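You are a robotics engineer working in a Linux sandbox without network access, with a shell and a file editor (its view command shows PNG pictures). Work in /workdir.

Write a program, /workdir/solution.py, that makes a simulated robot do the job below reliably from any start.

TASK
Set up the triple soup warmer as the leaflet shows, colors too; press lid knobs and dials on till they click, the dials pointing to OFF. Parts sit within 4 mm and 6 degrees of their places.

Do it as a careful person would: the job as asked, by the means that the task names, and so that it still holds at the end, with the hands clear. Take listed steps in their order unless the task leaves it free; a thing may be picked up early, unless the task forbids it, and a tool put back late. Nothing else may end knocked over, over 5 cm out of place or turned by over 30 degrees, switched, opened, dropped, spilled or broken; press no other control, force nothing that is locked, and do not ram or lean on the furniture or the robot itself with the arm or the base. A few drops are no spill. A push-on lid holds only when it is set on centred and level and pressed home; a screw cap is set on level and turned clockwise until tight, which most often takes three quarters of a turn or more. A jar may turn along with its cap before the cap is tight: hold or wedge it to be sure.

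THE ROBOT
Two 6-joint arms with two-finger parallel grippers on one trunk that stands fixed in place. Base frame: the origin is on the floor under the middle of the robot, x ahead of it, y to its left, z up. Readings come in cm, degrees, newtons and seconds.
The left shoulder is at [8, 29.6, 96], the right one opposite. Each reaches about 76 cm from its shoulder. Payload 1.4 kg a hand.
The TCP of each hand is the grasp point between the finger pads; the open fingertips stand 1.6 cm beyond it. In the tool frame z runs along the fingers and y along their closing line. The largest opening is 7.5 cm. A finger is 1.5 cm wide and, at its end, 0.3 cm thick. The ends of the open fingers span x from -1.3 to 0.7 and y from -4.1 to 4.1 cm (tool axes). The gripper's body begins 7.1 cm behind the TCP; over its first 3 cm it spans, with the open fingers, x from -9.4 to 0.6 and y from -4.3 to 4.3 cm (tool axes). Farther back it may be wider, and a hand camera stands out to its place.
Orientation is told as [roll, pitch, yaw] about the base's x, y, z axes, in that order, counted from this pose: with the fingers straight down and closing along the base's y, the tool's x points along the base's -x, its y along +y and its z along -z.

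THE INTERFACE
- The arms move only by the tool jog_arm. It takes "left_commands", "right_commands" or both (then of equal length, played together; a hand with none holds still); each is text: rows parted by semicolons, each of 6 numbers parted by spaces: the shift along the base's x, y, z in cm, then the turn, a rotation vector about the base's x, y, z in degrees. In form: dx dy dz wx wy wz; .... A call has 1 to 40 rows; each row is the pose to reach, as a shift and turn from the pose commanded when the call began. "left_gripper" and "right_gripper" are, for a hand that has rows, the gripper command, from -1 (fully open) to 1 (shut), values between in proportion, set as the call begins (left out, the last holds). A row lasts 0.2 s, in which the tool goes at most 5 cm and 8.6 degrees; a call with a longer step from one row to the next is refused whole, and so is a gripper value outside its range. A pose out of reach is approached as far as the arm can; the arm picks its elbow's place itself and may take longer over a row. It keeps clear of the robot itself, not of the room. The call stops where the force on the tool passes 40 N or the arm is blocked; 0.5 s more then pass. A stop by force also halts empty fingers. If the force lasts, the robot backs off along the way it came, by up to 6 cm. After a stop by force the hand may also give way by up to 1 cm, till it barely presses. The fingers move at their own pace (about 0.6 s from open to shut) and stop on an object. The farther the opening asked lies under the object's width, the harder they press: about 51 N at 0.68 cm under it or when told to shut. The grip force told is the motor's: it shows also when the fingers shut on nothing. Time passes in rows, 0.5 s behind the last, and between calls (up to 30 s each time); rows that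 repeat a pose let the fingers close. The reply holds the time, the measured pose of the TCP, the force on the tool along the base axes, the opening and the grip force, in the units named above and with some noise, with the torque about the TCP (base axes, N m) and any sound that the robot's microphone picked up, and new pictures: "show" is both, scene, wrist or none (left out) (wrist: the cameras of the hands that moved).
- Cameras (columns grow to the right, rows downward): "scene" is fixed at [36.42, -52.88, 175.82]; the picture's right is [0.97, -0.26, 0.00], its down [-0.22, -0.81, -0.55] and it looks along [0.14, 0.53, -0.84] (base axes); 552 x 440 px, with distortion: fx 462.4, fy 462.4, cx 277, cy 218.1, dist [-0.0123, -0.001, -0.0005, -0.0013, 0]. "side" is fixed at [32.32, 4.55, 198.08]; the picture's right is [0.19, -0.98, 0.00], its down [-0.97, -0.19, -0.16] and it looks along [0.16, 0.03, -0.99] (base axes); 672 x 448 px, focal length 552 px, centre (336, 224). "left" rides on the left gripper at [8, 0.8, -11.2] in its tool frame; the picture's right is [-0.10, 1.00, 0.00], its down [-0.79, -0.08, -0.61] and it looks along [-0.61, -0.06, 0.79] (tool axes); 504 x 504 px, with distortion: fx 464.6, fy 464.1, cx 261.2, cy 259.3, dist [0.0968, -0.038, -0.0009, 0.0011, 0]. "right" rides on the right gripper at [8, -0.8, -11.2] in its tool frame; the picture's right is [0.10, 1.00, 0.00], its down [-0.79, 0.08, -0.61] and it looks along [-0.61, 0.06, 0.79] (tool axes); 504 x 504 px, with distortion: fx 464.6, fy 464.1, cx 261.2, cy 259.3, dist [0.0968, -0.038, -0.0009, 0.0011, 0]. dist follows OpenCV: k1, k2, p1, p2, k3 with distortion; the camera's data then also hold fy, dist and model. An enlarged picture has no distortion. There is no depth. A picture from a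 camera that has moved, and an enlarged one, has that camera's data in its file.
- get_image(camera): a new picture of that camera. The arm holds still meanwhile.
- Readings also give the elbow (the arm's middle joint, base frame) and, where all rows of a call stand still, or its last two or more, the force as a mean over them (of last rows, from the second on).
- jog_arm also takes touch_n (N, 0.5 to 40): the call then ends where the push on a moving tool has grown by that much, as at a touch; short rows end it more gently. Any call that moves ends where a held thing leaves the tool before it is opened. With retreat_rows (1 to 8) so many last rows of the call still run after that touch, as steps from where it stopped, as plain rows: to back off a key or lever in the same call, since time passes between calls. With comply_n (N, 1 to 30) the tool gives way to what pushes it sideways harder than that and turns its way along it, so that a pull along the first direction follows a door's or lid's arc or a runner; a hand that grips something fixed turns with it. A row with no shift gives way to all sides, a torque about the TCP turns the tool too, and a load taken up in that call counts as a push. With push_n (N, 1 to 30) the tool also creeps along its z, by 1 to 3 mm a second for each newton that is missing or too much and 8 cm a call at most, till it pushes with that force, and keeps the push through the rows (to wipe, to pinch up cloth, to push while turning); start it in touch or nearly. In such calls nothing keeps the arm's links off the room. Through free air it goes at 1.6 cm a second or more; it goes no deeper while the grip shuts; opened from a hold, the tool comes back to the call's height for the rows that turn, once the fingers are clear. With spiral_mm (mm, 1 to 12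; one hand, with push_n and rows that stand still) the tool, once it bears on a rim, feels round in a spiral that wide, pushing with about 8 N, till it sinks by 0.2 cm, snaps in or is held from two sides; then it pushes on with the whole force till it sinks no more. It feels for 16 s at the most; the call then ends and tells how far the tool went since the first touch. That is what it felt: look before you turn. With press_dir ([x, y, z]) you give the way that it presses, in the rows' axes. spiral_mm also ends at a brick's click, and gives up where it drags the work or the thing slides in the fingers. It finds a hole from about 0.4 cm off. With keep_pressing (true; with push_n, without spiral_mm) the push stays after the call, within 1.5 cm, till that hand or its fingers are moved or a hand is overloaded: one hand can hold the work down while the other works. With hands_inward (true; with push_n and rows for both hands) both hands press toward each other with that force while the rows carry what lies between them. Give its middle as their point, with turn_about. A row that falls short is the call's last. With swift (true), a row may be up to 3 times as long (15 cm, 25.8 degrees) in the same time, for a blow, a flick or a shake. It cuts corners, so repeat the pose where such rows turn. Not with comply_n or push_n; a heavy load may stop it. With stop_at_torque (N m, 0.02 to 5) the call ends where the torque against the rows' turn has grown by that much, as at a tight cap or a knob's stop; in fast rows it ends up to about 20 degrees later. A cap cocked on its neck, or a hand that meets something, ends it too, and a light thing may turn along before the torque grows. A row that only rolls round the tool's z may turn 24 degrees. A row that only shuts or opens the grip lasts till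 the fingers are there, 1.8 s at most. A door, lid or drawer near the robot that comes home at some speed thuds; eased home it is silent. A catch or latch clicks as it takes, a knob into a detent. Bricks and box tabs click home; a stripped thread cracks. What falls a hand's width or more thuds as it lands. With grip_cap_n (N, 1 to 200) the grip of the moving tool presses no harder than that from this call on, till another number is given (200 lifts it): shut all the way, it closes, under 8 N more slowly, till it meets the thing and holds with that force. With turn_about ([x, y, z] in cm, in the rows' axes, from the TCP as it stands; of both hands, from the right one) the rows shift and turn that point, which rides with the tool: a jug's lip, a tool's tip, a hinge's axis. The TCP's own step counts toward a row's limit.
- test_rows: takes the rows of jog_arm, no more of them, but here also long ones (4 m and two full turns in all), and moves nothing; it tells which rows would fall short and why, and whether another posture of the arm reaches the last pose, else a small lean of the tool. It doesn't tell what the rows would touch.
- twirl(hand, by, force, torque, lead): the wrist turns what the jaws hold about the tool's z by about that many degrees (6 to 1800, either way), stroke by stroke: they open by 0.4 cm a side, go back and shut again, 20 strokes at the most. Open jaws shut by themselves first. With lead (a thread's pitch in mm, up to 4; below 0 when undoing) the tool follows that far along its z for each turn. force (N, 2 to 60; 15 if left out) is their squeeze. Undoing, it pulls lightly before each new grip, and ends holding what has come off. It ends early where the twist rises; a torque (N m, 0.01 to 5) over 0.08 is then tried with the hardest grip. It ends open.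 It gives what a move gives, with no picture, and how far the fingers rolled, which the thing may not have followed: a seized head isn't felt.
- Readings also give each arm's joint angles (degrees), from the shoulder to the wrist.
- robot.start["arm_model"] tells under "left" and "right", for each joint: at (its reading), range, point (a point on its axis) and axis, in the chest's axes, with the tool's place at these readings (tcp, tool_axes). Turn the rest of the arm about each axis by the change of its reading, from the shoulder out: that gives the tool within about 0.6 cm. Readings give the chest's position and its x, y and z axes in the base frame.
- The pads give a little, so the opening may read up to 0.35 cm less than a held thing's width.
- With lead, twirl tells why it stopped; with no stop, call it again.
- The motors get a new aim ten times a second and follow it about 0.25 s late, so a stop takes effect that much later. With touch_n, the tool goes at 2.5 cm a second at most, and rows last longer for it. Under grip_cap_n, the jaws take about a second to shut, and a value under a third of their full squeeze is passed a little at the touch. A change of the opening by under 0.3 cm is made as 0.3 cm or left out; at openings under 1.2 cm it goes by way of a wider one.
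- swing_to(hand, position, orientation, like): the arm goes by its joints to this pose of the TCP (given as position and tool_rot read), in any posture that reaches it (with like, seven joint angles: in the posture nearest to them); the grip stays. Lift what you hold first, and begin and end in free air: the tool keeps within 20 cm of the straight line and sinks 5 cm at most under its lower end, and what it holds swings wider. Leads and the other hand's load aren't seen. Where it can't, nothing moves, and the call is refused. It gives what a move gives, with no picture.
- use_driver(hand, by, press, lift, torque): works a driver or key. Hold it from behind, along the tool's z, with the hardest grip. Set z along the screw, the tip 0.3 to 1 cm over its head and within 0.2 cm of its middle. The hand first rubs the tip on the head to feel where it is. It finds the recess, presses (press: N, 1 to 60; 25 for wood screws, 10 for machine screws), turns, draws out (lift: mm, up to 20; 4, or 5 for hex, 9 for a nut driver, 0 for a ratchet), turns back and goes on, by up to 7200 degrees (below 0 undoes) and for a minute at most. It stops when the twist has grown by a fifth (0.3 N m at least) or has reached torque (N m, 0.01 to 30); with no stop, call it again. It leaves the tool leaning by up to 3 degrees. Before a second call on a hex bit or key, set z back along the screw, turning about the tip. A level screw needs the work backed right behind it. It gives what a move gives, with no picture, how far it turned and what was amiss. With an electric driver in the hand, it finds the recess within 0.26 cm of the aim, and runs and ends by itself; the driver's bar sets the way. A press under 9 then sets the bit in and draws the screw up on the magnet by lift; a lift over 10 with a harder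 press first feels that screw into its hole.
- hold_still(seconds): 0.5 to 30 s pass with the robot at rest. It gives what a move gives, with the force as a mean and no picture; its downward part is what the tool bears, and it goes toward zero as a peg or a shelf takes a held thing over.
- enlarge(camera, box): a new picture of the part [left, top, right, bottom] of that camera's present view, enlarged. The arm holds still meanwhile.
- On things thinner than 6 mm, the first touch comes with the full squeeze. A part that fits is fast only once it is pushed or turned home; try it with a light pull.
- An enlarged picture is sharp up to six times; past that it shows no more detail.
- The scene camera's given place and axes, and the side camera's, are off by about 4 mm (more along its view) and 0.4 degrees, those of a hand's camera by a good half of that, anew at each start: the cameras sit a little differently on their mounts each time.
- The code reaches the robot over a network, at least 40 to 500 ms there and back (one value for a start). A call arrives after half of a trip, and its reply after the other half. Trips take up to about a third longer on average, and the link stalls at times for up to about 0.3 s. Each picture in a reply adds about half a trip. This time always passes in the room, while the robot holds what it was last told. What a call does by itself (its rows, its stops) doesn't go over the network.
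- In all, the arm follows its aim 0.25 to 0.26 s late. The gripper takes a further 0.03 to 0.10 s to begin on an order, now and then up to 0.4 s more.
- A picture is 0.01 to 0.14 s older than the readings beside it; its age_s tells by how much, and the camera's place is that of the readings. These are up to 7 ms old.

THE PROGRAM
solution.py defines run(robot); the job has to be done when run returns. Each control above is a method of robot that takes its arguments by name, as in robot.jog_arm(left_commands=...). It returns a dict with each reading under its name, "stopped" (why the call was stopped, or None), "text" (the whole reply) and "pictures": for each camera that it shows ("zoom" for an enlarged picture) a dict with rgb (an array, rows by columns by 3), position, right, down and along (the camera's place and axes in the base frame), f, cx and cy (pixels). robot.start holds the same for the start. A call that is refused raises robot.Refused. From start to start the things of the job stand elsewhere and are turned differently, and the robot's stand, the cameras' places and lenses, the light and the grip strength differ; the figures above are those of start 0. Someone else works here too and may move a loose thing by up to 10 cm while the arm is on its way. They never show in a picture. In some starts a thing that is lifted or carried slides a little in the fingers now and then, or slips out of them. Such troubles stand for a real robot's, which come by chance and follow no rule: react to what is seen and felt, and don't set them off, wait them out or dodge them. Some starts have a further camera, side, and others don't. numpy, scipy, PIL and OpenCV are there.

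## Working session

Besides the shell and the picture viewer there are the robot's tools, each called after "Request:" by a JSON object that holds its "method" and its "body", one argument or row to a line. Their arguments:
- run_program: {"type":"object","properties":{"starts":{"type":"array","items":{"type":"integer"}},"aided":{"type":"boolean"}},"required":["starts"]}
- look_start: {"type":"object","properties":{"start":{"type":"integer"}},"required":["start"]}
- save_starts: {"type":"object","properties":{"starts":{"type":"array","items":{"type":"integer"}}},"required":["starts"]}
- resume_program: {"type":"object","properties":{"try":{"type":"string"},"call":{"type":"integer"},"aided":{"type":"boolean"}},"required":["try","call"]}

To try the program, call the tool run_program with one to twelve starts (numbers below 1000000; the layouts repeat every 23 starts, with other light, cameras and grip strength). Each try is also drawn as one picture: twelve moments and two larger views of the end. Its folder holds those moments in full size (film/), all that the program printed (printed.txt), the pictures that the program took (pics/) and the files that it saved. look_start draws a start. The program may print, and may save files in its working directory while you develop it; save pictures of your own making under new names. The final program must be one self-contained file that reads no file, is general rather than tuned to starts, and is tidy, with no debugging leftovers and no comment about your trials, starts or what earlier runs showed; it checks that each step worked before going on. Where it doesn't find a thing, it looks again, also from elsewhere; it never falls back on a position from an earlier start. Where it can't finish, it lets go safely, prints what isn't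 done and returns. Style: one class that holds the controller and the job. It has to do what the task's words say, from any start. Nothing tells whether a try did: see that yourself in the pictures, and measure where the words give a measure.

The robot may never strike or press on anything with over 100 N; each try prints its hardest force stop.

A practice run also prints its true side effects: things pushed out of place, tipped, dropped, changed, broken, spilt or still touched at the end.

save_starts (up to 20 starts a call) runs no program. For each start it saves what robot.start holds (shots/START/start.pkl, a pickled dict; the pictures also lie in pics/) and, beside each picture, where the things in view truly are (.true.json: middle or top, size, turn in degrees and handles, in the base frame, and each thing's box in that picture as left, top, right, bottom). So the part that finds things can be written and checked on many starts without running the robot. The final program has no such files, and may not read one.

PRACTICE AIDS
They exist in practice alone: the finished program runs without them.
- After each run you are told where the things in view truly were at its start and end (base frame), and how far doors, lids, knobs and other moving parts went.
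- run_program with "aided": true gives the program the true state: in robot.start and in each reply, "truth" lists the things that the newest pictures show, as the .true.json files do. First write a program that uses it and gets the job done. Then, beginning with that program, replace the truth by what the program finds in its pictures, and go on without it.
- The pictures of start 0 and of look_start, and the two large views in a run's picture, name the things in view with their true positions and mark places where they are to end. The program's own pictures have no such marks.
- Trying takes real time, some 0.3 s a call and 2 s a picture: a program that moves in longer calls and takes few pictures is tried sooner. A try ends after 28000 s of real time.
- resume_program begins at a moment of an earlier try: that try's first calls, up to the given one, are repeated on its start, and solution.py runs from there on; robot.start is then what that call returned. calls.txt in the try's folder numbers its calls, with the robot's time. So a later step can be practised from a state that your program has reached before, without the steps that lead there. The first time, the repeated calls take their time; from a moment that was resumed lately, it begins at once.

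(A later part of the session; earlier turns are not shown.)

```bash
cd /workdir && cat src/b_kit.py && cat dev/arm2.py dev/ctl.py dev/cam.py
```

```text
# ---------------------------------------------------------------- the kit, as measured

TABLE, TRAY, LEDGE, DECK = 74.0, 0.8, 3.6, 7.2
BAYS = (13.5, 0.0, -13.5)
SLOT, PIN, SOCKET, CUP_RING = (-9.5, 3.4), (-9.4, -3.4), (7.16, 0.0), (9.04, -6.75)


def warmer_shape():
    edges = [rim(6.5, 21.5, DECK), posts(6.5, 21.5, LEDGE, DECK),
             line((-6.6, -21.45, 3.55), (-12.25, -21.45, 3.55), (-12.25, 21.45, 3.55), (-6.6, 21.45, 3.55)),
             ring(2.55, 5.32, *CUP_RING), ring(2.28, 5.32, *CUP_RING), ring(2.55, 2.03, *CUP_RING),
             flank((2.55, 2.03), (2.55, 5.32), *CUP_RING)]
    bodies = [block(6.5, 21.5, 0, DECK), block(2.9, 21.5, 0, LEDGE, -9.4),
              drum((2.55, 2.03), (2.55, 5.32), x=CUP_RING[0], y=CUP_RING[1])]
    for y in BAYS:
        slot, pin, socket = ((px, py + y) for px, py in (SLOT, PIN, SOCKET))
        edges += [ring(5.215, DECK, 0, y), rim(0.68, 2.68, 4.75, *slot), posts(0.68, 2.68, LEDGE, 4.75, *slot),
                  flank((0.3, LEDGE), (0.3, 4.68), *pin),
                  rim(0.64, 1.57, 7.12, *socket), posts(0.64, 1.57, 4.5, 7.12, *socket)]
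        bodies += [block(0.68, 2.68, LEDGE, 4.75, *slot), block(0.2, 0.2, LEDGE, 4.8, *pin),
                   block(0.64, 1.57, 4.5, 7.12, *socket)]
    return shape(edges, bodies)


def tray_shape(half_x, half_y, holders=()):
    edges, bodies = [rim(half_x - 0.04, half_y - 0.04, TRAY - 0.04)], [block(half_x, half_y, 0, TRAY)]
    for y, hx, hy, height in holders:
        edges += [rim(hx, hy, TRAY + height, 0, y), posts(hx, hy, TRAY, TRAY + height, 0, y)]
        bodies.append(block(hx, hy, TRAY, TRAY + height, 0, y))
    return shape(edges, bodies)


def dial_shape():
    return shape([ring(1.41, 1.78), ring(1.48, 0.02), flank((1.49, 0.05), (1.43, 1.7))],
                 [drum((1.48, 0), (1.41, 1.8))])


def knob_shape():
    return shape([ring(1.4, 2.12), ring(0.88, 0), flank((0.88, 0), (0.93, 0.5)),
                  flank((0.93, 0.5), (1.37, 1.27)), flank((1.37, 1.27), (1.4, 2.12))],
                 [drum((0.88, 0), (0.93, 0.5)), drum((0.93, 0.5), (1.37, 1.27), (1.4, 2.12), (0.6, 2.36))])


def marker_shape():
    return shape([rim(0.29, 2.29, 3.79), rim(0.29, 2.29, 0.01), posts(0.29, 2.29, 0, 3.8)],
                 [block(0.3, 2.3, 0, 3.8)])


def rest_shape():
    bend = np.linspace(0, np.pi / 2, 6)
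    half = [(2.07, 3.3)] + [(0.87 + 1.2 * np.cos(a), 6.85 + 1.2 * np.sin(a)) for a in bend]
    loop = half + [(-y, z) for y, z in half[::-1]]
    edges = [line(*[(x, y, z) for y, z in loop], radius=0.16) for x in (-0.6, 0.6)]
    edges += [rim(0.86, 2.37, 3.17), rim(0.86, 2.37, 2.43), posts(0.86, 2.37, 2.5, 3.1),
              rim(0.25, 1.2, 0), posts(0.25, 1.2, 0, 2.4)]
    rest = shape(edges, [block(0.9, 2.4, 2.4, 3.2), block(0.25, 1.2, 0, 2.4)])
    rest.bodies = rest.bodies + [block(0.76, 2.23, 3.2, 8.2)]
    return rest


def cup_shape():
    return shape([ring(2.03, 8), ring(1.87, 8), ring(2.02, 0), flank((2.03, 0), (2.03, 8))],
                 [drum((2.03, 0), (2.03, 8))])


def crock_shape():
    return shape([ring(5.6, 7.2), ring(4.67, 7.2), ring(5.66, 6.36), ring(4.63, 0.1), flank((4.72, 0.5), (5.02, 6.34))],
                 [drum((4.63, 0), (5.0, 6.35), sides=24), drum((5.66, 6.36), (5.6, 7.2), sides=24)])


def lid_shape():
    lid = shape([ring(5.2, 0.98), ring(5.2, 0.67), ring(4.09, 1.08), ring(0.89, 2.82), ring(0.89, 1.83),
                 flank((0.89, 1.83), (0.89, 2.82)), flank((0.35, 2.82), (0.35, 3.85))],
                [drum((5.2, 0.67), (5.2, 0.98), sides=24), drum((0.89, 1.83), (0.89, 2.82)),
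                 block(0.25, 0.25, 2.82, 4)])
    lid.bodies = lid.bodies + [drum((4.4, 0), (4.1, 1.1), (1, 1.8))]
    return lid


def finger_shape(side):
    """One finger, with its pad in the plane y = 0 and its back toward side."""
    back = [(0.6, side * y, z) for y, z in ((0.17, 1.35), (0.38, 0), (0.64, -1), (1.08, -2), (1.8, -3.5))]
    front = [(x, 0, z) for x, z in ((-0.4, 1.45), (-1.3, 0), (-2.65, -2), (-4.0, -4))]
    sections = [[(0.6, 0, z), (0.6, side * thick, z), (far, 0, z), (far, side * thin, z)]
                for z, far, thick, thin in ((1.55, -0.35, 0.15, 0.15), (-1, -2.0, 0.65, 0.4), (-5.6, -5.2, 2.8, 1.0))]
    return shape([line(*back), line(*front), line((0.55, 0, 1.55), (-0.3, 0, 1.55))],
                 [np.vstack(sections[:2]), np.vstack(sections[1:]), block(5, 1.4, -7.1, -5.6, -4.4, side * 1.4)])


HAND_BODIES = [block(5, 4.3, -10.1, -6.2, -4.4), drum((3, -20), (3, -10), x=-4.4, sides=8)]
SHAPES = dict(warmer=warmer_shape(), tray=tray_shape(14, 13.5),
              rack=tray_shape(3.5, 21, [(y, 0.55, 2.63, 0.9) for y in (-3.5, -10.5, -17.5)]
                              + [(y, 0.5, 1.52, 2.2) for y in (3.5, 10.5, 17.5)]),
              dial=dial_shape(), knob=knob_shape(), marker=marker_shape(), rest=rest_shape(),
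              cup=cup_shape(), crock=crock_shape(), lid=lid_shape())

# The boards that the parts come on: their shape, and each part's kind and place on it.
BOARDS = {
    "warmer": ("warmer", []),
    "crock tray": ("tray", [("crock", 7.2, -6.8), ("crock", -7.2, 6.8), ("crock", 7.2, 6.8), ("cup", -7.2, -6.8)]),
    "lid tray": ("tray", [("lid", -7.2, -6.8), ("lid", 7.2, 6.8), ("lid", 7.2, -6.8)]
                 + [(kind, x, 11 - 4.8 * i) for kind, x in (("dial", -10.5), ("knob", -4.5)) for i in range(3)]),
    "rack": ("rack", [("rest", 0, y) for y in (17.5, 10.5, 3.5)] + [("marker", 0, y) for y in (-3.5, -10.5, -17.5)]),
}

import numpy as np
from kin import *
from fit import T4,inv
class Arm2:
    def __init__(s,start,h):
        A=Arm(start,h);p,R,P,ax=A.fk(np.array([0,0,90,90,90,0.]),True)
        s.sg=1 if h=='left' else -1;s.o=P[0][:2];s.sh=np.array([P[1][0]-P[0][0],P[1][2]])
        u=(P[2]-P[1])[[0,2]];f=(P[3]-P[2])[[0,2]];s.L1=np.hypot(*u);s.L2=np.hypot(*f);s.b=90-np.degrees(np.arctan2(*f))
        W=np.array([P[5][0],P[5][1],P[4][2]]);s.L3=P[3][2]-W[2];s.W=R0.T@(W-p);s.rng=A.rng
        s.dbg=(R.round(3),P.round(2),ax.round(3),p.round(2))
    def fk(s,q):
        yaw=rv([0,0,-s.sg*q[0]]);a=np.radians([q[1],q[1]+q[2]-s.b,q[1]+q[2]+q[3]])
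        rz=s.sh+np.array([s.L1,s.L2,s.L3])@np.c_[np.sin(a),np.cos(a)]
        R=yaw@Rot.from_euler('YXZ',[q[1]+q[2]+q[3]-180,s.sg*(q[4]-90),s.sg*q[5]],degrees=True).as_matrix()@R0
        return T4(R,np.r_[s.o,0]+yaw@[rz[0],0,rz[1]]-R@s.W)
    def ik(s,T):
        W=T[:3,3]+T[:3,:3]@s.W;d=W[:2]-s.o;yaw=np.degrees(np.arctan2(d[1],d[0]))
        th,al,be=Rot.from_matrix(rv([0,0,-yaw])@T[:3,:3]@R0).as_euler('YXZ',degrees=True);t=np.radians(th+180)
        v=np.array([np.hypot(*d),W[2]])-s.sh-s.L3*np.array([np.sin(t),np.cos(t)]);D=np.hypot(*v)
        e=np.arccos(np.clip((D*D-s.L1**2-s.L2**2)/(2*s.L1*s.L2),-1,1));sh=np.degrees(np.arctan2(*v)-np.arctan2(s.L2*np.sin(e),s.L1+s.L2*np.cos(e)));e=np.degrees(e)+s.b
        return np.array([-s.sg*yaw,sh,e,th+180-sh-e,90+s.sg*al,s.sg*be])
    def ok(s,T,m=4):
        q=s.ik(T);return q[2]>s.b+12 and (q>s.rng[:,0]+m).all() and (q<s.rng[:,1]-m).all()
if __name__=='__main__':
    import pickle
    np.set_printoptions(precision=2,suppress=True,linewidth=200)
    for st in(0,3):
      d=pickle.load(open(f'shots/{st}/start.pkl','rb'))
      for h in('left','right'):
        A=Arm2(d,h);print({k:v for k,v in vars(A).items() if k not in('dbg','rng')})
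        T=T4(rpy2R(d[h+'_tool_rot']),d[h+'_position']);q=A.ik(T);print(q,d['arm_model'][h]['at'],np.abs(A.fk(q)-T).max())
    d=pickle.load(open(f'shots/0/start.pkl','rb'))
    for l in pickle.load(open('runs/004_start0/log.pkl','rb'))[::3]:
        h=l['cam'];r=l['r'];A=Arm2(d,h);print(A.ik(T4(rpy2R(r[h+'_tool_rot']),r[h+'_position']))-np.array(r[h+'_joint angles'])[J])
import numpy as np,pickle
from kin import *
class Ctl:
    def __init__(s,robot):
        s.robot=robot; s.r=robot.start
        s.A={h:Arm(robot.start,h) for h in('left','right')}
        s.log=[]
    def pose(s,h):
        return np.array(s.r[h+'_position'],float),rpy2R(s.r[h+'_tool_rot'])
    def q(s,h): return np.array(s.r[h+'_joint angles'])[J]
    def jog(s,h,d,w=(0,0,0),step=3.,astep=6.,hold=0,**kw):
        d=np.array(d,float);w=np.array(w,float)
        n=int(max(1,np.ceil(max(np.linalg.norm(d)/step,np.linalg.norm(w)/astep))))
        rows=[np.r_[d,w]*(i+1)/n for i in range(n)]+[np.r_[d,w]]*hold
        if 'grip' in kw: kw[h+'_gripper']=kw.pop('grip')
        s.r=s.robot.jog_arm(**{h+'_commands':';'.join(' '.join('%.3f'%x for x in r) for r in rows)},**kw)
        if s.r['stopped']: print('STOP',s.r['stopped'])
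        return s.r
    def goto(s,h,p,R,it=2,tol=0.1,verbose=False,**kw):
        for i in range(it):
            p0,Rc=s.pose(h); d=np.array(p)-p0; w=torv(R@Rc.T)
            if i and np.linalg.norm(d)<tol and np.linalg.norm(w)<tol*5: break
            s.jog(h,d,w,**kw)
            p0,Rc=s.pose(h)
            if verbose: print('  err',(p0-p).round(2),torv(Rc@R.T).round(1),'F',s.r[h+'_wrist_force'],'t',s.r['t'])
    def shot(s,cam,box=None,tag=''):
        r=s.robot.get_image(camera=cam) if box is None else s.robot.enlarge(camera=cam,box=[int(b) for b in box])
        pic=r['pictures'][cam if box is None else 'zoom']
        s.log.append(dict(tag=tag,cam=cam,box=box,pic=pic,r={k:v for k,v in s.r.items() if k!='pictures'},truth=r.get('truth')))
        return pic
    def save(s,name='log.pkl'): pickle.dump(s.log,open(name,'wb'))
import numpy as np,cv2
class Cam:
    def __init__(s,p):
        s.rgb=p['rgb']; s.pos=np.array(p['position'],float)
        u,_,vt=np.linalg.svd(np.array([p['right'],p['down'],p['along']],float).T); s.R=u@vt
        s.f=np.array([p['f'],p.get('fy',p['f'])]); s.c=np.array([p['cx'],p['cy']],float)
        s.dist=np.array(p['dist'],float) if 'dist' in p else np.zeros(5)
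    def pix(s,X):
        x=X[...,0]/X[...,2];y=X[...,1]/X[...,2];r=np.minimum(x*x+y*y,1.2);k1,k2,p1,p2,k3=s.dist
        g=1+r*(k1+r*(k2+r*k3))
        return np.stack([x*g+2*p1*x*y+p2*(r+2*x*x),y*g+p1*(r+2*y*y)+2*p2*x*y],-1)*s.f+s.c
    def proj(s,P): return s.pix((np.asarray(P,float)-s.pos)@s.R)
    def ray(s,uv):
        K=np.array([[s.f[0],0,s.c[0]],[0,s.f[1],s.c[1]],[0,0,1]])
        n=cv2.undistortPoints(np.asarray(uv,float).reshape(-1,1,2),K,s.dist).reshape(-1,2)
        return np.c_[n,np.ones(len(n))]@s.R.T
    def onz(s,uv,z):
        d=s.ray(uv); return s.pos+d*((z-s.pos[2])/d[:,2])[:,None]
def zoombox(cam,P,half):
    uv=cam.proj(P); r=half*cam.f[0]/((np.array(P)-cam.pos)@cam.R[:,2]); H,W=cam.rgb.shape[:2]
    rx=r*W/H
    return [max(0,uv[0]-rx),max(0,uv[1]-r),min(W,uv[0]+rx),min(H,uv[1]+r)]
```

```bash
cd /workdir && cat dev/fit.py dev/kin.py dev/sheet.py dev/plot.py && cat solution.py && python3 -c "
import pickle
d=pickle.load(open('shots/0/start.pkl','rb'))
for k,v in d.items():
    if k=='pictures':
        for c,p in v.items(): print(c,{a:(b.shape if hasattr(b,'shape') and b.size>10 else b) for a,b in p.items()})
    else: print(k,v)
"
```

```text
import numpy as np,cv2
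from scipy.ndimage import map_coordinates
from kin import *
from cam import Cam
def T4(R=np.eye(3),p=(0,0,0)):
    T=np.eye(4);T[:3,:3]=R;T[:3,3]=p;return T
def inv(T): return T4(T[:3,:3].T,-T[:3,:3].T@T[:3,3])
def app(T,P): return P@T[:3,:3].T+T[:3,3]
def pose(x,y,z,yaw): return T4(rv([0,0,yaw]),(x,y,z))
class Shape:
    def __init__(s): s.lines=[];s.circles=[];s.cones=[];s.boxes=[];s.cyls=[];s.extra=[]
    def line(s,a,b,n=None,tag=''): s.lines.append((np.array(a,float),np.array(b,float),n or 8,tag))
    def rect(s,cx,cy,hx,hy,z,nx=3,ny=8,tag=''):
        for k in(-1,1):
            s.line((cx+k*hx,cy-hy,z),(cx+k*hx,cy+hy,z),ny,tag); s.line((cx-hx,cy+k*hy,z),(cx+hx,cy+k*hy,z),nx,tag)
    def posts(s,cx,cy,hx,hy,z0,z1,n=3,tag=''):
        for k in(-1,1):
            for j in(-1,1): s.line((cx+k*hx,cy+j*hy,z0),(cx+k*hx,cy+j*hy,z1),n,tag)
    def circle(s,cx,cy,z,r,n=36,tag=''): s.circles.append((np.array([cx,cy,z]),r,n,tag))
    def cone(s,cx,cy,r0,z0,r1,z1,n=5,tag=''): s.cones.append((cx,cy,r0,z0,r1,z1,n,tag))
    def box(s,cx,cy,hx,hy,z0,z1): s.boxes.append((np.array([cx-hx,cy-hy,z0]),np.array([cx+hx,cy+hy,z1])))
    def cyl(s,cx,cy,r,z0,z1): s.cyls.append((cx,cy,r,z0,z1))
    def sample(s,eye):
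        P=[];D=[];G=[]
        for a,b,n,g in s.lines:
            t=(np.arange(n)[:,None]+.5)/n*.9+.05;P.append(a+t*(b-a));D.append(np.tile((b-a)/np.linalg.norm(b-a),(n,1)));G+=[g]*n
        for c,r,n,g in s.circles:
            a=(np.arange(n)+.5)*2*np.pi/n;P.append(c+r*np.c_[np.cos(a),np.sin(a),0*a]);D.append(np.c_[-np.sin(a),np.cos(a),0*a]);G+=[g]*n
        for cx,cy,r0,z0,r1,z1,n,g in s.cones:
            d=eye[:2]-(cx,cy);re=r0+(r1-r0)*(eye[2]-z0)/(z1-z0);h=np.arccos(np.clip(re/np.linalg.norm(d),-1,1))
            for k in(-1,1):
                an=np.arctan2(d[1],d[0])+k*h;u=np.array([np.cos(an),np.sin(an)])
                a=np.r_[(cx,cy)+r0*u,z0];b=np.r_[(cx,cy)+r1*u,z1]
                t=(np.arange(n)[:,None]+.5)/n*.9+.05;P.append(a+t*(b-a));D.append(np.tile((b-a)/np.linalg.norm(b-a),(n,1)));G+=[g]*n
        for p,d,g in s.extra: P.append(p);D.append(d);G+=[g]*len(p)
        return np.vstack(P),np.vstack(D),np.array(G)
    def hides(s,P,eye,eps=0.04):
        d=eye-P;d=np.where(np.abs(d)<1e-9,1e-9,d);out=np.zeros(len(P),bool)
        for lo,hi in s.boxes:
            a=(lo+eps-P)/d;b=(hi-eps-P)/d
            out|=np.maximum(np.minimum(a,b).max(1),0)<np.minimum(np.maximum(a,b).min(1),1)
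        for cx,cy,r,z0,z1 in s.cyls:
            o=P[:,:2]-(cx,cy);A=(d[:,:2]**2).sum(1);B=(o*d[:,:2]).sum(1);q=B*B-A*((o*o).sum(1)-(r-eps)**2);w=np.sqrt(np.maximum(q,0))
            a=(z0+eps-P[:,2])/d[:,2];b=(z1-eps-P[:,2])/d[:,2]
            out|=(q>0)&(np.maximum(np.maximum((-B-w)/A,np.minimum(a,b)),0)<np.minimum(np.minimum((-B+w)/A,np.maximum(a,b)),1))
        return out
class View:
    def __init__(s,pic,mask=None):
        s.cam=Cam(pic);s.cam.c=s.cam.c-0.5;s.T=T4(s.cam.R,s.cam.pos);s.mask=mask
        s.im=cv2.GaussianBlur(np.sqrt(pic['rgb'].astype(np.float32)+6),(0,0),0.7);s.H,s.W=s.im.shape[:2]
    def proj(s,P,T=None): return s.cam.pix(app(inv(s.T if T is None else T),P))
    def inside(s,uv,m=3):
        ok=(uv[:,0]>m)&(uv[:,0]<s.W-1-m)&(uv[:,1]>m)&(uv[:,1]<s.H-1-m)
        if s.mask is not None:
            i=np.clip(uv,0,[s.W-1,s.H-1]).astype(int);ok&=~s.mask[i[:,1],i[:,0]]
        return ok
    def normals(s,P,D):
        uv=s.proj(P);t=s.proj(P+D*0.01)-uv;t/=np.linalg.norm(t,axis=1)[:,None]+1e-12
        return uv,np.c_[-t[:,1],t[:,0]]
    def search(s,uv,n,R,thr=0.12):
        o=np.arange(-R-2,R+2.01,.5);t=np.c_[n[:,1],-n[:,0]];pr=0
        for k in(-2,-1,0,1,2):
            g=(uv[:,None]+o[None,:,None]*n[:,None]+k*t[:,None]).astype(np.float32)
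            pr=pr+cv2.remap(s.im,g[...,0],g[...,1],cv2.INTER_CUBIC,borderMode=cv2.BORDER_REPLICATE)/5
        g=np.linalg.norm(pr[:,2:]-pr[:,:-2],axis=2);o=o[1:-1]
        a,b,c=g[:,:-2],g[:,1:-1],g[:,2:];pk=(b>a)&(b>=c)&(b>thr)
        off=o[1:-1]+.25*(a-c)/np.minimum(a-2*b+c,-1e-6)
        sc=np.where(pk,np.minimum(b,1.5)**.5*np.exp(-.5*(off/(R*.6))**2),0);j=sc.argmax(1);i=np.arange(len(uv))
        return off[i,j],np.where(sc[i,j]>0,b[i,j],0)
    def shift(s,uv,n,R,blur=2):
        gx=cv2.Sobel(s.im,cv2.CV_32F,1,0)/8;gy=cv2.Sobel(s.im,cv2.CV_32F,0,1)/8
        ang=np.round(np.arctan2(n[:,1],n[:,0])/np.pi*12).astype(int)%12;S=np.zeros((2*R+1,2*R+1),np.float32)
        for k in np.unique(ang):
            c,si=np.cos(k*np.pi/12),np.sin(k*np.pi/12)
            m=np.clip(np.linalg.norm(gx*c+gy*si,axis=2)-1.5*np.linalg.norm(gy*c-gx*si,axis=2),0,.6)
            if s.mask is not None: m[s.mask]=0
            m=np.pad(cv2.GaussianBlur(cv2.dilate(m.astype(np.float32),np.ones((2*blur-1,)*2)),(0,0),blur),R)
            for u,v in np.round(uv[ang==k]).astype(int): S+=m[v:v+2*R+1,u:u+2*R+1]
        v,u=np.unravel_index(S.argmax(),S.shape);return np.array([u-R,v-R]),S.max()/len(uv)
def visible(view,objs,k,T=None):
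    sh,To=objs[k];eye=view.T[:3,3]
    P,D,G=sh.sample(app(inv(To),eye));Pw=app(To,P);Dw=D@To[:3,:3].T
    ok=app(inv(view.T),Pw)[:,2]>2
    X=app(inv(view.T),Pw);ok&=np.hypot(X[:,0],X[:,1])<X[:,2]
    ok&=view.inside(view.proj(Pw))
    for s2,T2 in objs: ok&=~s2.hides(app(inv(T2),Pw),app(inv(T2),eye))
    return Pw,Dw,G,ok
def nudge(T,x,c):
    R=rv(x[3:]);return T4(R@T[:3,:3],R@(T[:3,3]-c)+c+x[:3])
def fitcam(view,objs,sig=(1,1,1,3,3,3),coarse=0,Rs=(12,8,5,3,2,2)):
    T0=view.T.copy();x=np.zeros(6);c=T0[:3,3];sig=np.array(sig,float)
    def gather():
        L=[visible(view,objs,k) for k in range(len(objs))]
        return np.vstack([l[0][l[3]] for l in L]),np.vstack([l[1][l[3]] for l in L])
    if coarse:
        best=None
        for roll in(-4,-2,0,2,4) if coarse>45 and view.cam.f[0]<600 else (0,):
            view.T=T0@T4(rv([0,0,roll]));P,D=gather()
            if len(P)<10: continue
            uv,n=view.normals(P,D);d,sc=view.shift(uv,n,coarse,3)
            if best is None or sc>best[0]: best=(sc,view.T@T4(rv(np.degrees([d[1],-d[0],0])/view.cam.f[0])))
        if best: view.T=best[1];x[3:]=torv(view.T[:3,:3]@T0[:3,:3].T)
    for R in Rs:
      for _ in range(2):
        P,D=gather()
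        if len(P)<10: return None
        uv,n=view.normals(P,D);off,st=view.search(uv,n,R);tg=uv+off[:,None]*n
        for it in range(4):
            f=lambda x:((view.proj(P,nudge(T0,x,c))-tg)*n).sum(1)
            r=f(x);Jm=np.stack([(f(x+np.eye(6)[i]*1e-3)-r)/1e-3 for i in range(6)],1)
            w=(st>0)/(1+(r/(R*.25))**2)**2/ (max(R*.25,1))**2
            x=x-np.linalg.solve(Jm.T@(Jm*w[:,None])+np.diag(1/sig**2),Jm.T@(w*r)+x/sig**2)
        view.T=nudge(T0,x,c)
    return ((st>0)&(np.abs(r)<1)).mean(),len(P),x
def draw(view,objs,sc=1,gamma=.7,box=None):
    im=(255*(view.cam.rgb[:,:,::-1]/255.)**gamma).astype(np.uint8)
    im=cv2.resize(im,None,fx=sc,fy=sc,interpolation=cv2.INTER_CUBIC)
    for k in range(len(objs)):
        P,D,G,ok=visible(view,objs,k)
        if not ok.any(): continue
        uv,n=view.normals(P[ok],D[ok]);off,st=view.search(uv,n,2)
        for u,nn,o,s_ in zip(uv,n,off,st):
            t=np.array([nn[1],-nn[0]])*2;a=((u+.5)*sc-.5-t)*16;b=((u+.5)*sc-.5+t)*16
            cv2.line(im,tuple(a.astype(int)),tuple(b.astype(int)),(0,255,0) if s_>0 and abs(o)<1 else (255,0,255),1,cv2.LINE_AA,4)
    return im
def handmask(h):
    m=np.zeros((504,504),np.uint8)
    L=np.array([[0,315],[90,250],[130,200],[150,205],[160,250],[155,504],[0,504]]);Rr=np.array([[380,182],[402,182],[440,235],[504,280],[504,504],[270,504],[270,425],[405,425],[378,250]])
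    if h=='right':
        L=np.array([[0,290],[95,235],[135,178],[157,180],[155,250],[128,398],[270,408],[270,470],[375,470],[370,230],[382,198],[402,198],[440,260],[504,320],[504,504],[0,504]]);cv2.fillPoly(m,[L],1)
    else: cv2.fillPoly(m,[L,Rr],1)
    m[490:]=1
    return m>0
def bundle(views,make,g,free,iters=4,R=3,gsig=0.5,quiet=False):
    ng=len(free);grps=list(dict.fromkeys(getattr(v,'grp',id(v)) for v in views))
    for it in range(iters):
        H=np.zeros((ng+6*len(grps),)*2);b=np.zeros(len(H));tot=0;good=0;done=set();cache={}
        def mk(k,v):
            key=(k,getattr(v,'scene',0))
            if key not in cache: cache[key]=make(g if k is None else {**g,k:g[k]+1e-3},v)
            return cache[key]
        pc={}
        for v in views:
            vi=grps.index(getattr(v,'grp',id(v)));idx=np.r_[np.arange(ng),ng+6*vi+np.arange(6)]
            if vi not in done:
                done.add(vi);x=np.r_[v.T[:3,3]-v.T0[:3,3],torv(v.T[:3,:3]@v.T0[:3,:3].T)];s=1/np.array(v.sig)**2
                H[idx[ng:],idx[ng:]]+=s;b[idx[ng:]]+=s*x
            objs=mk(None,v);L=[visible(v,objs,k) for k in range(len(objs))];ok=np.concatenate([l[3] for l in L])
            if ok.sum()<5: continue
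            P=np.vstack([l[0] for l in L])[ok];D=np.vstack([l[1] for l in L])[ok]
            uv,n=v.normals(P,D);off,st=v.search(uv,n,R);r=-off
            def pts(k):
                if (k,vi) not in pc: pc[k,vi]=np.vstack([app(To,sh.sample(app(inv(To),v.T[:3,3]))[0]) for sh,To in mk(k,v)])
                return pc[k,vi][ok]
            Jm=[((v.proj(pts(k))-uv)*n).sum(1)/1e-3 for k in free]
            c=v.T[:3,3]
            Jm+=[((v.proj(P,nudge(v.T,np.eye(6)[i]*1e-3,c))-uv)*n).sum(1)/1e-3 for i in range(6)]
            Jm=np.array(Jm).T;w=(st>0)/(1+(r/(R*.3))**2)**2*np.minimum(st/.4,1)
            H[np.ix_(idx,idx)]+=Jm.T@(Jm*w[:,None]);b[idx]+=Jm.T@(w*r)
            tot+=len(r);good+=((st>0)&(np.abs(r)<1)).sum()
        H[np.arange(ng),np.arange(ng)]+=1/gsig**2
        C=np.linalg.inv(H);dx=-C@b
        for i,k in enumerate(free): g[k]+=dx[i]
        for v in views:
            vi=grps.index(getattr(v,'grp',id(v)));v.T=nudge(v.T,dx[ng+6*vi:ng+6*vi+6],v.T[:3,3])
    if not quiet: print('inl %.2f'%(good/tot),' '.join(f'{k}={g[k]:.3f}' for i,k in enumerate(free)))
import numpy as np
from scipy.spatial.transform import Rotation as Rot
R0=np.diag([-1.,1,-1])
def rv(v): return Rot.from_rotvec(np.radians(v)).as_matrix()
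def torv(R): return np.degrees(Rot.from_matrix(R).as_rotvec())
def rpy2R(rpy): return Rot.from_euler('xyz',rpy,degrees=True).as_matrix()@R0
def R2rpy(R): return Rot.from_matrix(R@R0).as_euler('xyz',degrees=True)
def toolR(az,tilt,roll=0):
    return rv([0,0,az])@rv([0,-tilt,0])@R0@rv([0,0,roll])
J=[0,1,3,4,5,6]
class Arm:
    def __init__(s,start,h):
        m=start['arm_model'][h]; c=np.array(start['chest position'])
        s.at=np.array(m['at'])[J]; s.rng=np.array(m['range'])[J]
        s.pt=np.array(m['point'])[J]+c; s.ax=np.array(m['axis'])[J]; s.ax/=np.linalg.norm(s.ax,axis=1)[:,None]
        s.tcp=np.array(m['tcp'])+c; 
        u,_,vt=np.linalg.svd(np.array(m['tool_axes']).T); s.R=u@vt
    def fk(s,q,full=False):
        R=np.eye(3);t=np.zeros(3);P=[];A=[]
        Rs=Rot.from_rotvec(s.ax*np.radians(q-s.at)[:,None]).as_matrix()
        for i in range(6):
            P.append(R@s.pt[i]+t);A.append(R@s.ax[i])
            t=t+R@(s.pt[i]-Rs[i]@s.pt[i]);R=R@Rs[i]
        p=R@s.tcp+t
        if full: return p,R@s.R,np.array(P),np.array(A)
        return p,R@s.R
    def ik(s,p,R,q=None,margin=0):
        q=np.array(s.at if q is None else q,float)
        for it in range(60):
            pp,RR,P,A=s.fk(q,True)
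            e=np.r_[p-pp,np.radians(torv(R@RR.T))*20]
            if np.abs(e).max()<1e-3: break
            Jm=np.vstack([np.cross(A,pp-P).T,A.T*20])
            dq=np.degrees(Jm.T@np.linalg.solve(Jm@Jm.T+0.5*np.eye(6),e))
            dq*=min(1,15/np.abs(dq).max())
            q=np.clip(q+dq,s.rng[:,0]+margin,s.rng[:,1]-margin)
        return q,np.linalg.norm(e)
import sys,cv2,numpy as np,glob
def sheet(ims,cols,out,scale=1,labels=None):
    h=max(i.shape[0] for i in ims);w=max(i.shape[1] for i in ims)
    L=[]
    for k,i in enumerate(ims):
        m=np.zeros((h,w,3),np.uint8);m[:i.shape[0],:i.shape[1]]=i
        if scale!=1: m=cv2.resize(m,None,fx=scale,fy=scale,interpolation=cv2.INTER_AREA if scale<1 else cv2.INTER_CUBIC)
        cv2.putText(m,str(labels[k] if labels else k),(4,16),0,0.55,(0,255,255),2);L.append(m)
    while len(L)%cols: L.append(L[0]*0)
    cv2.imwrite(out,np.vstack([np.hstack(L[i:i+cols]) for i in range(0,len(L),cols)]))
if __name__=='__main__':
    run=sys.argv[1];idx=sys.argv[2].split(',');cols=int(sys.argv[3]);sc=float(sys.argv[4]) if len(sys.argv)>4 else 1
    d=glob.glob(f'/workdir/runs/{run}*')[0]
    fs=[]
    for i in idx:
        if '-' in i: a,b=i.split('-'); r=range(int(a),int(b)+1)
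        else: r=[int(i)]
        for k in r: fs+=sorted(glob.glob(f'{d}/pics/{k:03d}_*.png'))
    sheet([cv2.imread(f) for f in fs],cols,'/workdir/v/s.png',sc,[f.split('/')[-1][:-4] for f in fs])
import numpy as np,cv2
def plot(series,w=420,h=300,title='',dots=True):
    im=np.full((h,w,3),255,np.uint8)
    X=np.concatenate([s[0] for s in series]);Y=np.concatenate([s[1] for s in series])
    x0,x1,y0,y1=X.min(),X.max()+1e-9,Y.min(),Y.max()+1e-9
    f=lambda x,y:np.c_[40+(np.asarray(x)-x0)/(x1-x0)*(w-50),h-20-(np.asarray(y)-y0)/(y1-y0)*(h-40)].astype(int)
    for v in np.linspace(y0,y1,5):
        p=f([x0],[v])[0];cv2.line(im,(40,p[1]),(w,p[1]),(225,)*3);cv2.putText(im,'%.2f'%v,(0,p[1]),0,.35,0)
    for v in np.linspace(x0,x1,5):
        p=f([v],[y0])[0];cv2.line(im,(p[0],0),(p[0],h-20),(225,)*3);cv2.putText(im,'%.2f'%v,(p[0]-15,h-5),0,.35,0)
    for k,s in enumerate(series):
        col=[(200,0,0),(0,0,220),(0,150,0),(0,150,200),(150,0,150),(100,100,100)][k%6];p=f(s[0],s[1])
        if len(s)<3: cv2.polylines(im,[p],False,col,1,cv2.LINE_AA)
        if dots:
            for q in p: cv2.circle(im,tuple(q),2,col,-1)
    cv2.putText(im,title,(45,12),0,.45,0);return im
import sys,os,time
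sys.path.insert(0,'/workdir/dev')
from ctl import *
from arm2 import *
from cam import *
def run(robot):
    np.set_printoptions(precision=2,suppress=True,linewidth=200)
    c=Ctl(robot);rng=np.random.default_rng(int(robot.start['pictures']['scene']['f']*10))
    A={h:Arm2(robot.start,h) for h in('left','right')}
    T=lambda h:T4(c.pose(h)[1],c.pose(h)[0])
    C={h:T(h) for h in A};rec=[]
    def go(h,G,**kw):
        q0=A[h].ik(C[h]);q1=A[h].ik(G)
        for n in range(1,40):
            Ts=[A[h].fk(q0+(q1-q0)*i/n) for i in range(n+1)]
            if all(np.linalg.norm(a[:3,3]-b[:3,3])<4.5 and np.linalg.norm(torv(a[:3,:3]@b[:3,:3].T))<8 for a,b in zip(Ts,Ts[1:])): break
        rows=[np.r_[t[:3,3]-C[h][:3,3],torv(t[:3,:3]@C[h][:3,:3].T)] for t in Ts[1:]+[Ts[-1]]]
        qa=c.q(h)
        c.r=robot.jog_arm(**{h+'_commands':';'.join(' '.join('%.4f'%x for x in r) for r in rows)},**kw)
        if c.r['stopped']: print('STOP',c.r['stopped'])
        C[h]=Ts[-1];rec.append(dict(h=h,qc=q1,qa=qa,q=c.q(h),T=T(h),F=c.r[h+'_wrist_force'],M=c.r[h+'_torque']))
    go('left',T4(toolR(20,20),(30,45,100)))
    for cn in('scene','side'):
        cam=Cam(c.shot(cn))
        for P,hh in[((60,18,78),22),((56,-20,76),17),((58,58,78),18)]: c.shot(cn,zoombox(cam,P,hh))
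    for h in A:
        o=A[h].o;k=0
        while k<18:
            p=np.array([rng.uniform(38,62),rng.uniform(-12,52) if h=='left' else rng.uniform(-25,12),rng.uniform(89,95)])
            az=np.degrees(np.arctan2(p[1]-o[1],p[0]-o[0]))+rng.uniform(-35,35);G=T4(toolR(az,rng.uniform(5,45)),p)
            e=p+G[:3,:3]@[8,0,-11.2];v=G[:3,:3]@[-.3,0,.95];v=G[:3,:3]@[-.5,0,.86];hit=e+v*(78-e[2])/min(v[2],-.01)
            if not A[h].ok(G) or hit[0]>72 or hit[1]>(62 if h=='left' else 35) or hit[1]<-25: continue
            go(h,G);c.shot(h,tag='err');k+=1
        go(h,T4(toolR(0,25),(58,25,94)) if h=='left' else T4(toolR(30,35),(57,0,92)))
        for g in(-1,-.5,0,.5,1,-1):
            go(h,C[h],**{h+'_gripper':g});c.jog(h,(0,0,0),hold=3);c.shot(h,tag='fing')
        go(h,T4(toolR(20*A[h].sg,20),(30,45*A[h].sg,100)))
    for az,t in[(0,10),(90,0),(0,80)]:
        go('left',T4(toolR(az,t),(45,22,102) if t<50 else (58,25,102)))
        for cn in('scene','side'):
            cam=Cam(robot.start['pictures'][cn]);G=T('left')
            c.shot(cn,zoombox(cam,G[:3,3]+G[:3,:3]@[-1,0,-7],13),tag='hand')
    c.save();pickle.dump(rec,open('rec.pkl','wb'))
stopped None
text t: 0.0
left_position: [31.64, 23.91, 101.83]
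left_tool_rot: [0.4, -0.4, -0.2]
left_wrist_force: [-0.3, -0.5, -0.6]
left_torque: [-0.01, -0.02, 0.0]
left_finger_gap: 7.5
left_grip_force: 0.0
left_joint angles: [11.7, 7.7, 0.0, 87.6, 84.4, 90.4, 11.5]
left_elbow: [11.39, 28.89, 122.21]
right_position: [28.06, -43.25, 100.79]
right_tool_rot: [-0.9, 1.0, -0.3]
right_wrist_force: [0.8, 0.3, -0.2]
right_torque: [0.01, 0.01, -0.02]
right_finger_gap: 7.5
right_grip_force: 0.1
right_joint angles: [-25.9, 5.9, 0.0, 92.2, 82.4, 91.2, -25.7]
right_elbow: [10.21, -32.11, 122.31]
chest position: [-0.0, -0.0, 96.02]
chest axes: [[1.0, 0.0, 0.0], [0.0, 1.0, 0.0], [0.0, 0.0, 1.0]]
t 0.0
left_position [31.64, 23.91, 101.83]
left_tool_rot [0.4, -0.4, -0.2]
left_wrist_force [-0.3, -0.5, -0.6]
left_torque [-0.01, -0.02, 0.0]
left_finger_gap 7.5
left_grip_force 0.0
left_joint angles [11.7, 7.7, 0.0, 87.6, 84.4, 90.4, 11.5]
left_elbow [11.39, 28.89, 122.21]
right_position [28.06, -43.25, 100.79]
right_tool_rot [-0.9, 1.0, -0.3]
right_wrist_force [0.8, 0.3, -0.2]
right_torque [0.01, 0.01, -0.02]
right_finger_gap 7.5
right_grip_force 0.1
right_joint angles [-25.9, 5.9, 0.0, 92.2, 82.4, 91.2, -25.7]
right_elbow [10.21, -32.11, 122.31]
chest position [-0.0, -0.0, 96.02]
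chest axes [[1.0, 0.0, 0.0], [0.0, 1.0, 0.0], [0.0, 0.0, 1.0]]
scene {'position': array([ 36.42, -52.88, 175.82]), 'right': array([ 0.9653, -0.2611,  0.    ]), 'down': array([-0.2187, -0.8085, -0.5464]), 'along': array([ 0.1427,  0.5274, -0.8375]), 'f': 462.4, 'cx': 277.0, 'cy': 218.1, 'fy': 462.4, 'dist': array([-0.0123, -0.001 , -0.0005, -0.0013,  0.    ]), 'model': 'radial', 'age_s': 0.044, 'rgb': (440, 552, 3)}
right {'position': array([ 20.38, -43.78, 112.17]), 'right': array([-0.0916,  0.9957, -0.0138]), 'down': array([0.7974, 0.0817, 0.5981]), 'along': array([ 0.5965,  0.0437, -0.8014]), 'f': 464.6, 'cx': 261.2, 'cy': 259.3, 'fy': 464.1, 'dist': array([ 0.0968, -0.038 , -0.0009,  0.0011,  0.    ]), 'model': 'radial', 'age_s': 0.039, 'rgb': (504, 504, 3)}
left {'position': array([ 23.57,  24.65, 112.97]), 'right': array([0.1028, 0.9946, 0.0073]), 'down': array([ 0.7813, -0.0852,  0.6183]), 'along': array([ 0.6157, -0.0579, -0.7859]), 'f': 464.6, 'cx': 261.2, 'cy': 259.3, 'fy': 464.1, 'dist': array([ 0.0968, -0.038 , -0.0009,  0.0011,  0.    ]), 'model': 'radial', 'age_s': 0.043, 'rgb': (504, 504, 3)}
side {'position': array([ 32.32,   4.55, 198.08]), 'right': array([ 0.1936, -0.9811,  0.    ]), 'down': array([-0.9682, -0.191 , -0.1616]), 'along': array([ 0.1585,  0.0313, -0.9869]), 'f': 552.4, 'cx': 336.0, 'cy': 224.0, 'age_s': 0.049, 'rgb': (448, 672, 3)}
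arm_model {'left': {'at': [11.74, 7.72, 0.0, 87.56, 84.36, 90.44, 11.53], 'range': [[-148.0, 173.0], [-88.0, 118.0], [0.0, 0.0], [2.0, 175.0], [-88.0, 88.0], [2.0, 178.0], [-118.0, 118.0]], 'point': [[6.0, 30.0, -4.09], [7.96, 29.59, 0.0], [7.96, 29.59, 0.0], [11.43, 28.87, 26.16], [35.86, 23.79, 29.88], [39.77, 22.98, 22.51], [35.93, 23.81, 18.95]], 'axis': [[0.0, 0.0, -1.0], [0.2035, 0.9791, 0.0], [0.0, 0.0, 0.0], [0.2035, 0.9791, 0.0], [0.2035, 0.9791, 0.0], [0.979, -0.2035, 0.0062], [-0.0077, -0.0062, 1.0]], 'slides': [False, False, False, False, False, False, False], 'tcp': [31.63, 23.9, 5.82], 'tool_axes': [[-1.0, 0.0038, -0.0076], [0.0037, 1.0, 0.0062], [0.0077, 0.0062, -1.0]]}, 'right': {'at': [-25.92, 5.88, 0.0, 92.22, 82.39, 91.23, -25.66], 'range': [[-148.0, 173.0], [-88.0, 118.0], [0.0, 0.0], [2.0, 175.0], [-88.0, 88.0], [2.0, 178.0], [-118.0, 118.0]], 'point': [[6.0, -30.0, -4.09], [7.8, -30.87, 0.0], [7.8, -30.87, 0.0], [10.23, -32.05, 26.26], [32.81, -43.02, 28.75], [36.3, -44.73, 21.31], [32.69, -43.05, 17.82]], 'axis': [[0.0, 0.0, 1.0], [0.4371, 0.8994, 0.0], [0.0, 0.0, 0.0], [0.4371, 0.8994, 0.0], [0.4371, 0.8994, 0.0], [-0.8994, 0.437, 0.0086], [-0.0171, -0.0155, -0.9997]], 'slides': [False, False, False, False, False, False, False], 'tcp': [28.07, -43.24, 4.8], 'tool_axes': [[-0.9998, 0.0044, 0.017], [0.0042, 0.9999, -0.0156], [-0.0171, -0.0155, -0.9997]]}}
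```

View /workdir/start0/pics/000_scene.png

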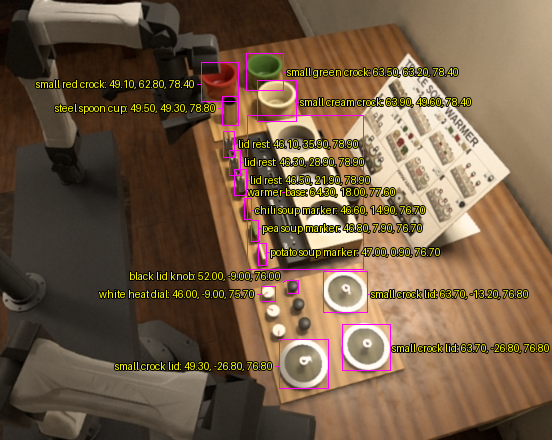

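View /workdir/start0/pics/000_side.png

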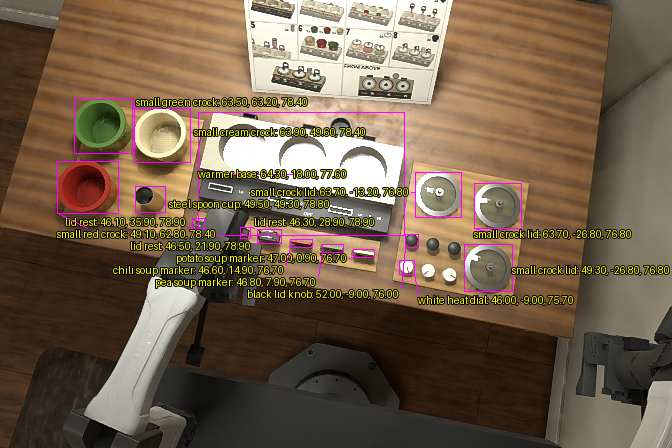

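```bash
cd /workdir && ls runs/003_start0/pics runs/004_start0/pics runs/005_start0/pics | grep -v json | tr '\n' ' '; python3 dev/sheet.py 003 1-12 4 0.7
```

```text
runs/003_start0/pics: 000_left.png 000_right.png 000_scene.png 000_side.png 001_zoom.png 002_zoom.png 003_zoom.png 004_zoom.png 005_zoom.png 006_zoom.png 007_zoom.png 008_zoom.png 009_zoom.png 010_zoom.png  runs/004_start0/pics: 000_left.png 000_right.png 000_scene.png 000_side.png 005_left.png 009_left.png 014_left.png 020_left.png 026_left.png 032_left.png 038_left.png 043_left.png 048_left.png 054_left.png 060_left.png 066_left.png 071_left.png 075_right.png 078_right.png 082_right.png 085_right.png 089_right.png 092_right.png 096_right.png  runs/005_start0/pics: 000_left.png 000_right.png 000_scene.png 000_side.png 002_scene.png 003_zoom.png 004_zoom.png 005_zoom.png 006_zoom.png 007_zoom.png 008_zoom.png 009_zoom.png 010_zoom.png 011_zoom.png 012_zoom.png 013_side.png 014_zoom.png 015_zoom.png 016_zoom.png 017_zoom.png 018_zoom.png 019_zoom.png 020_zoom.png 021_zoom.png 022_zoom.png 023_zoom.png 
```

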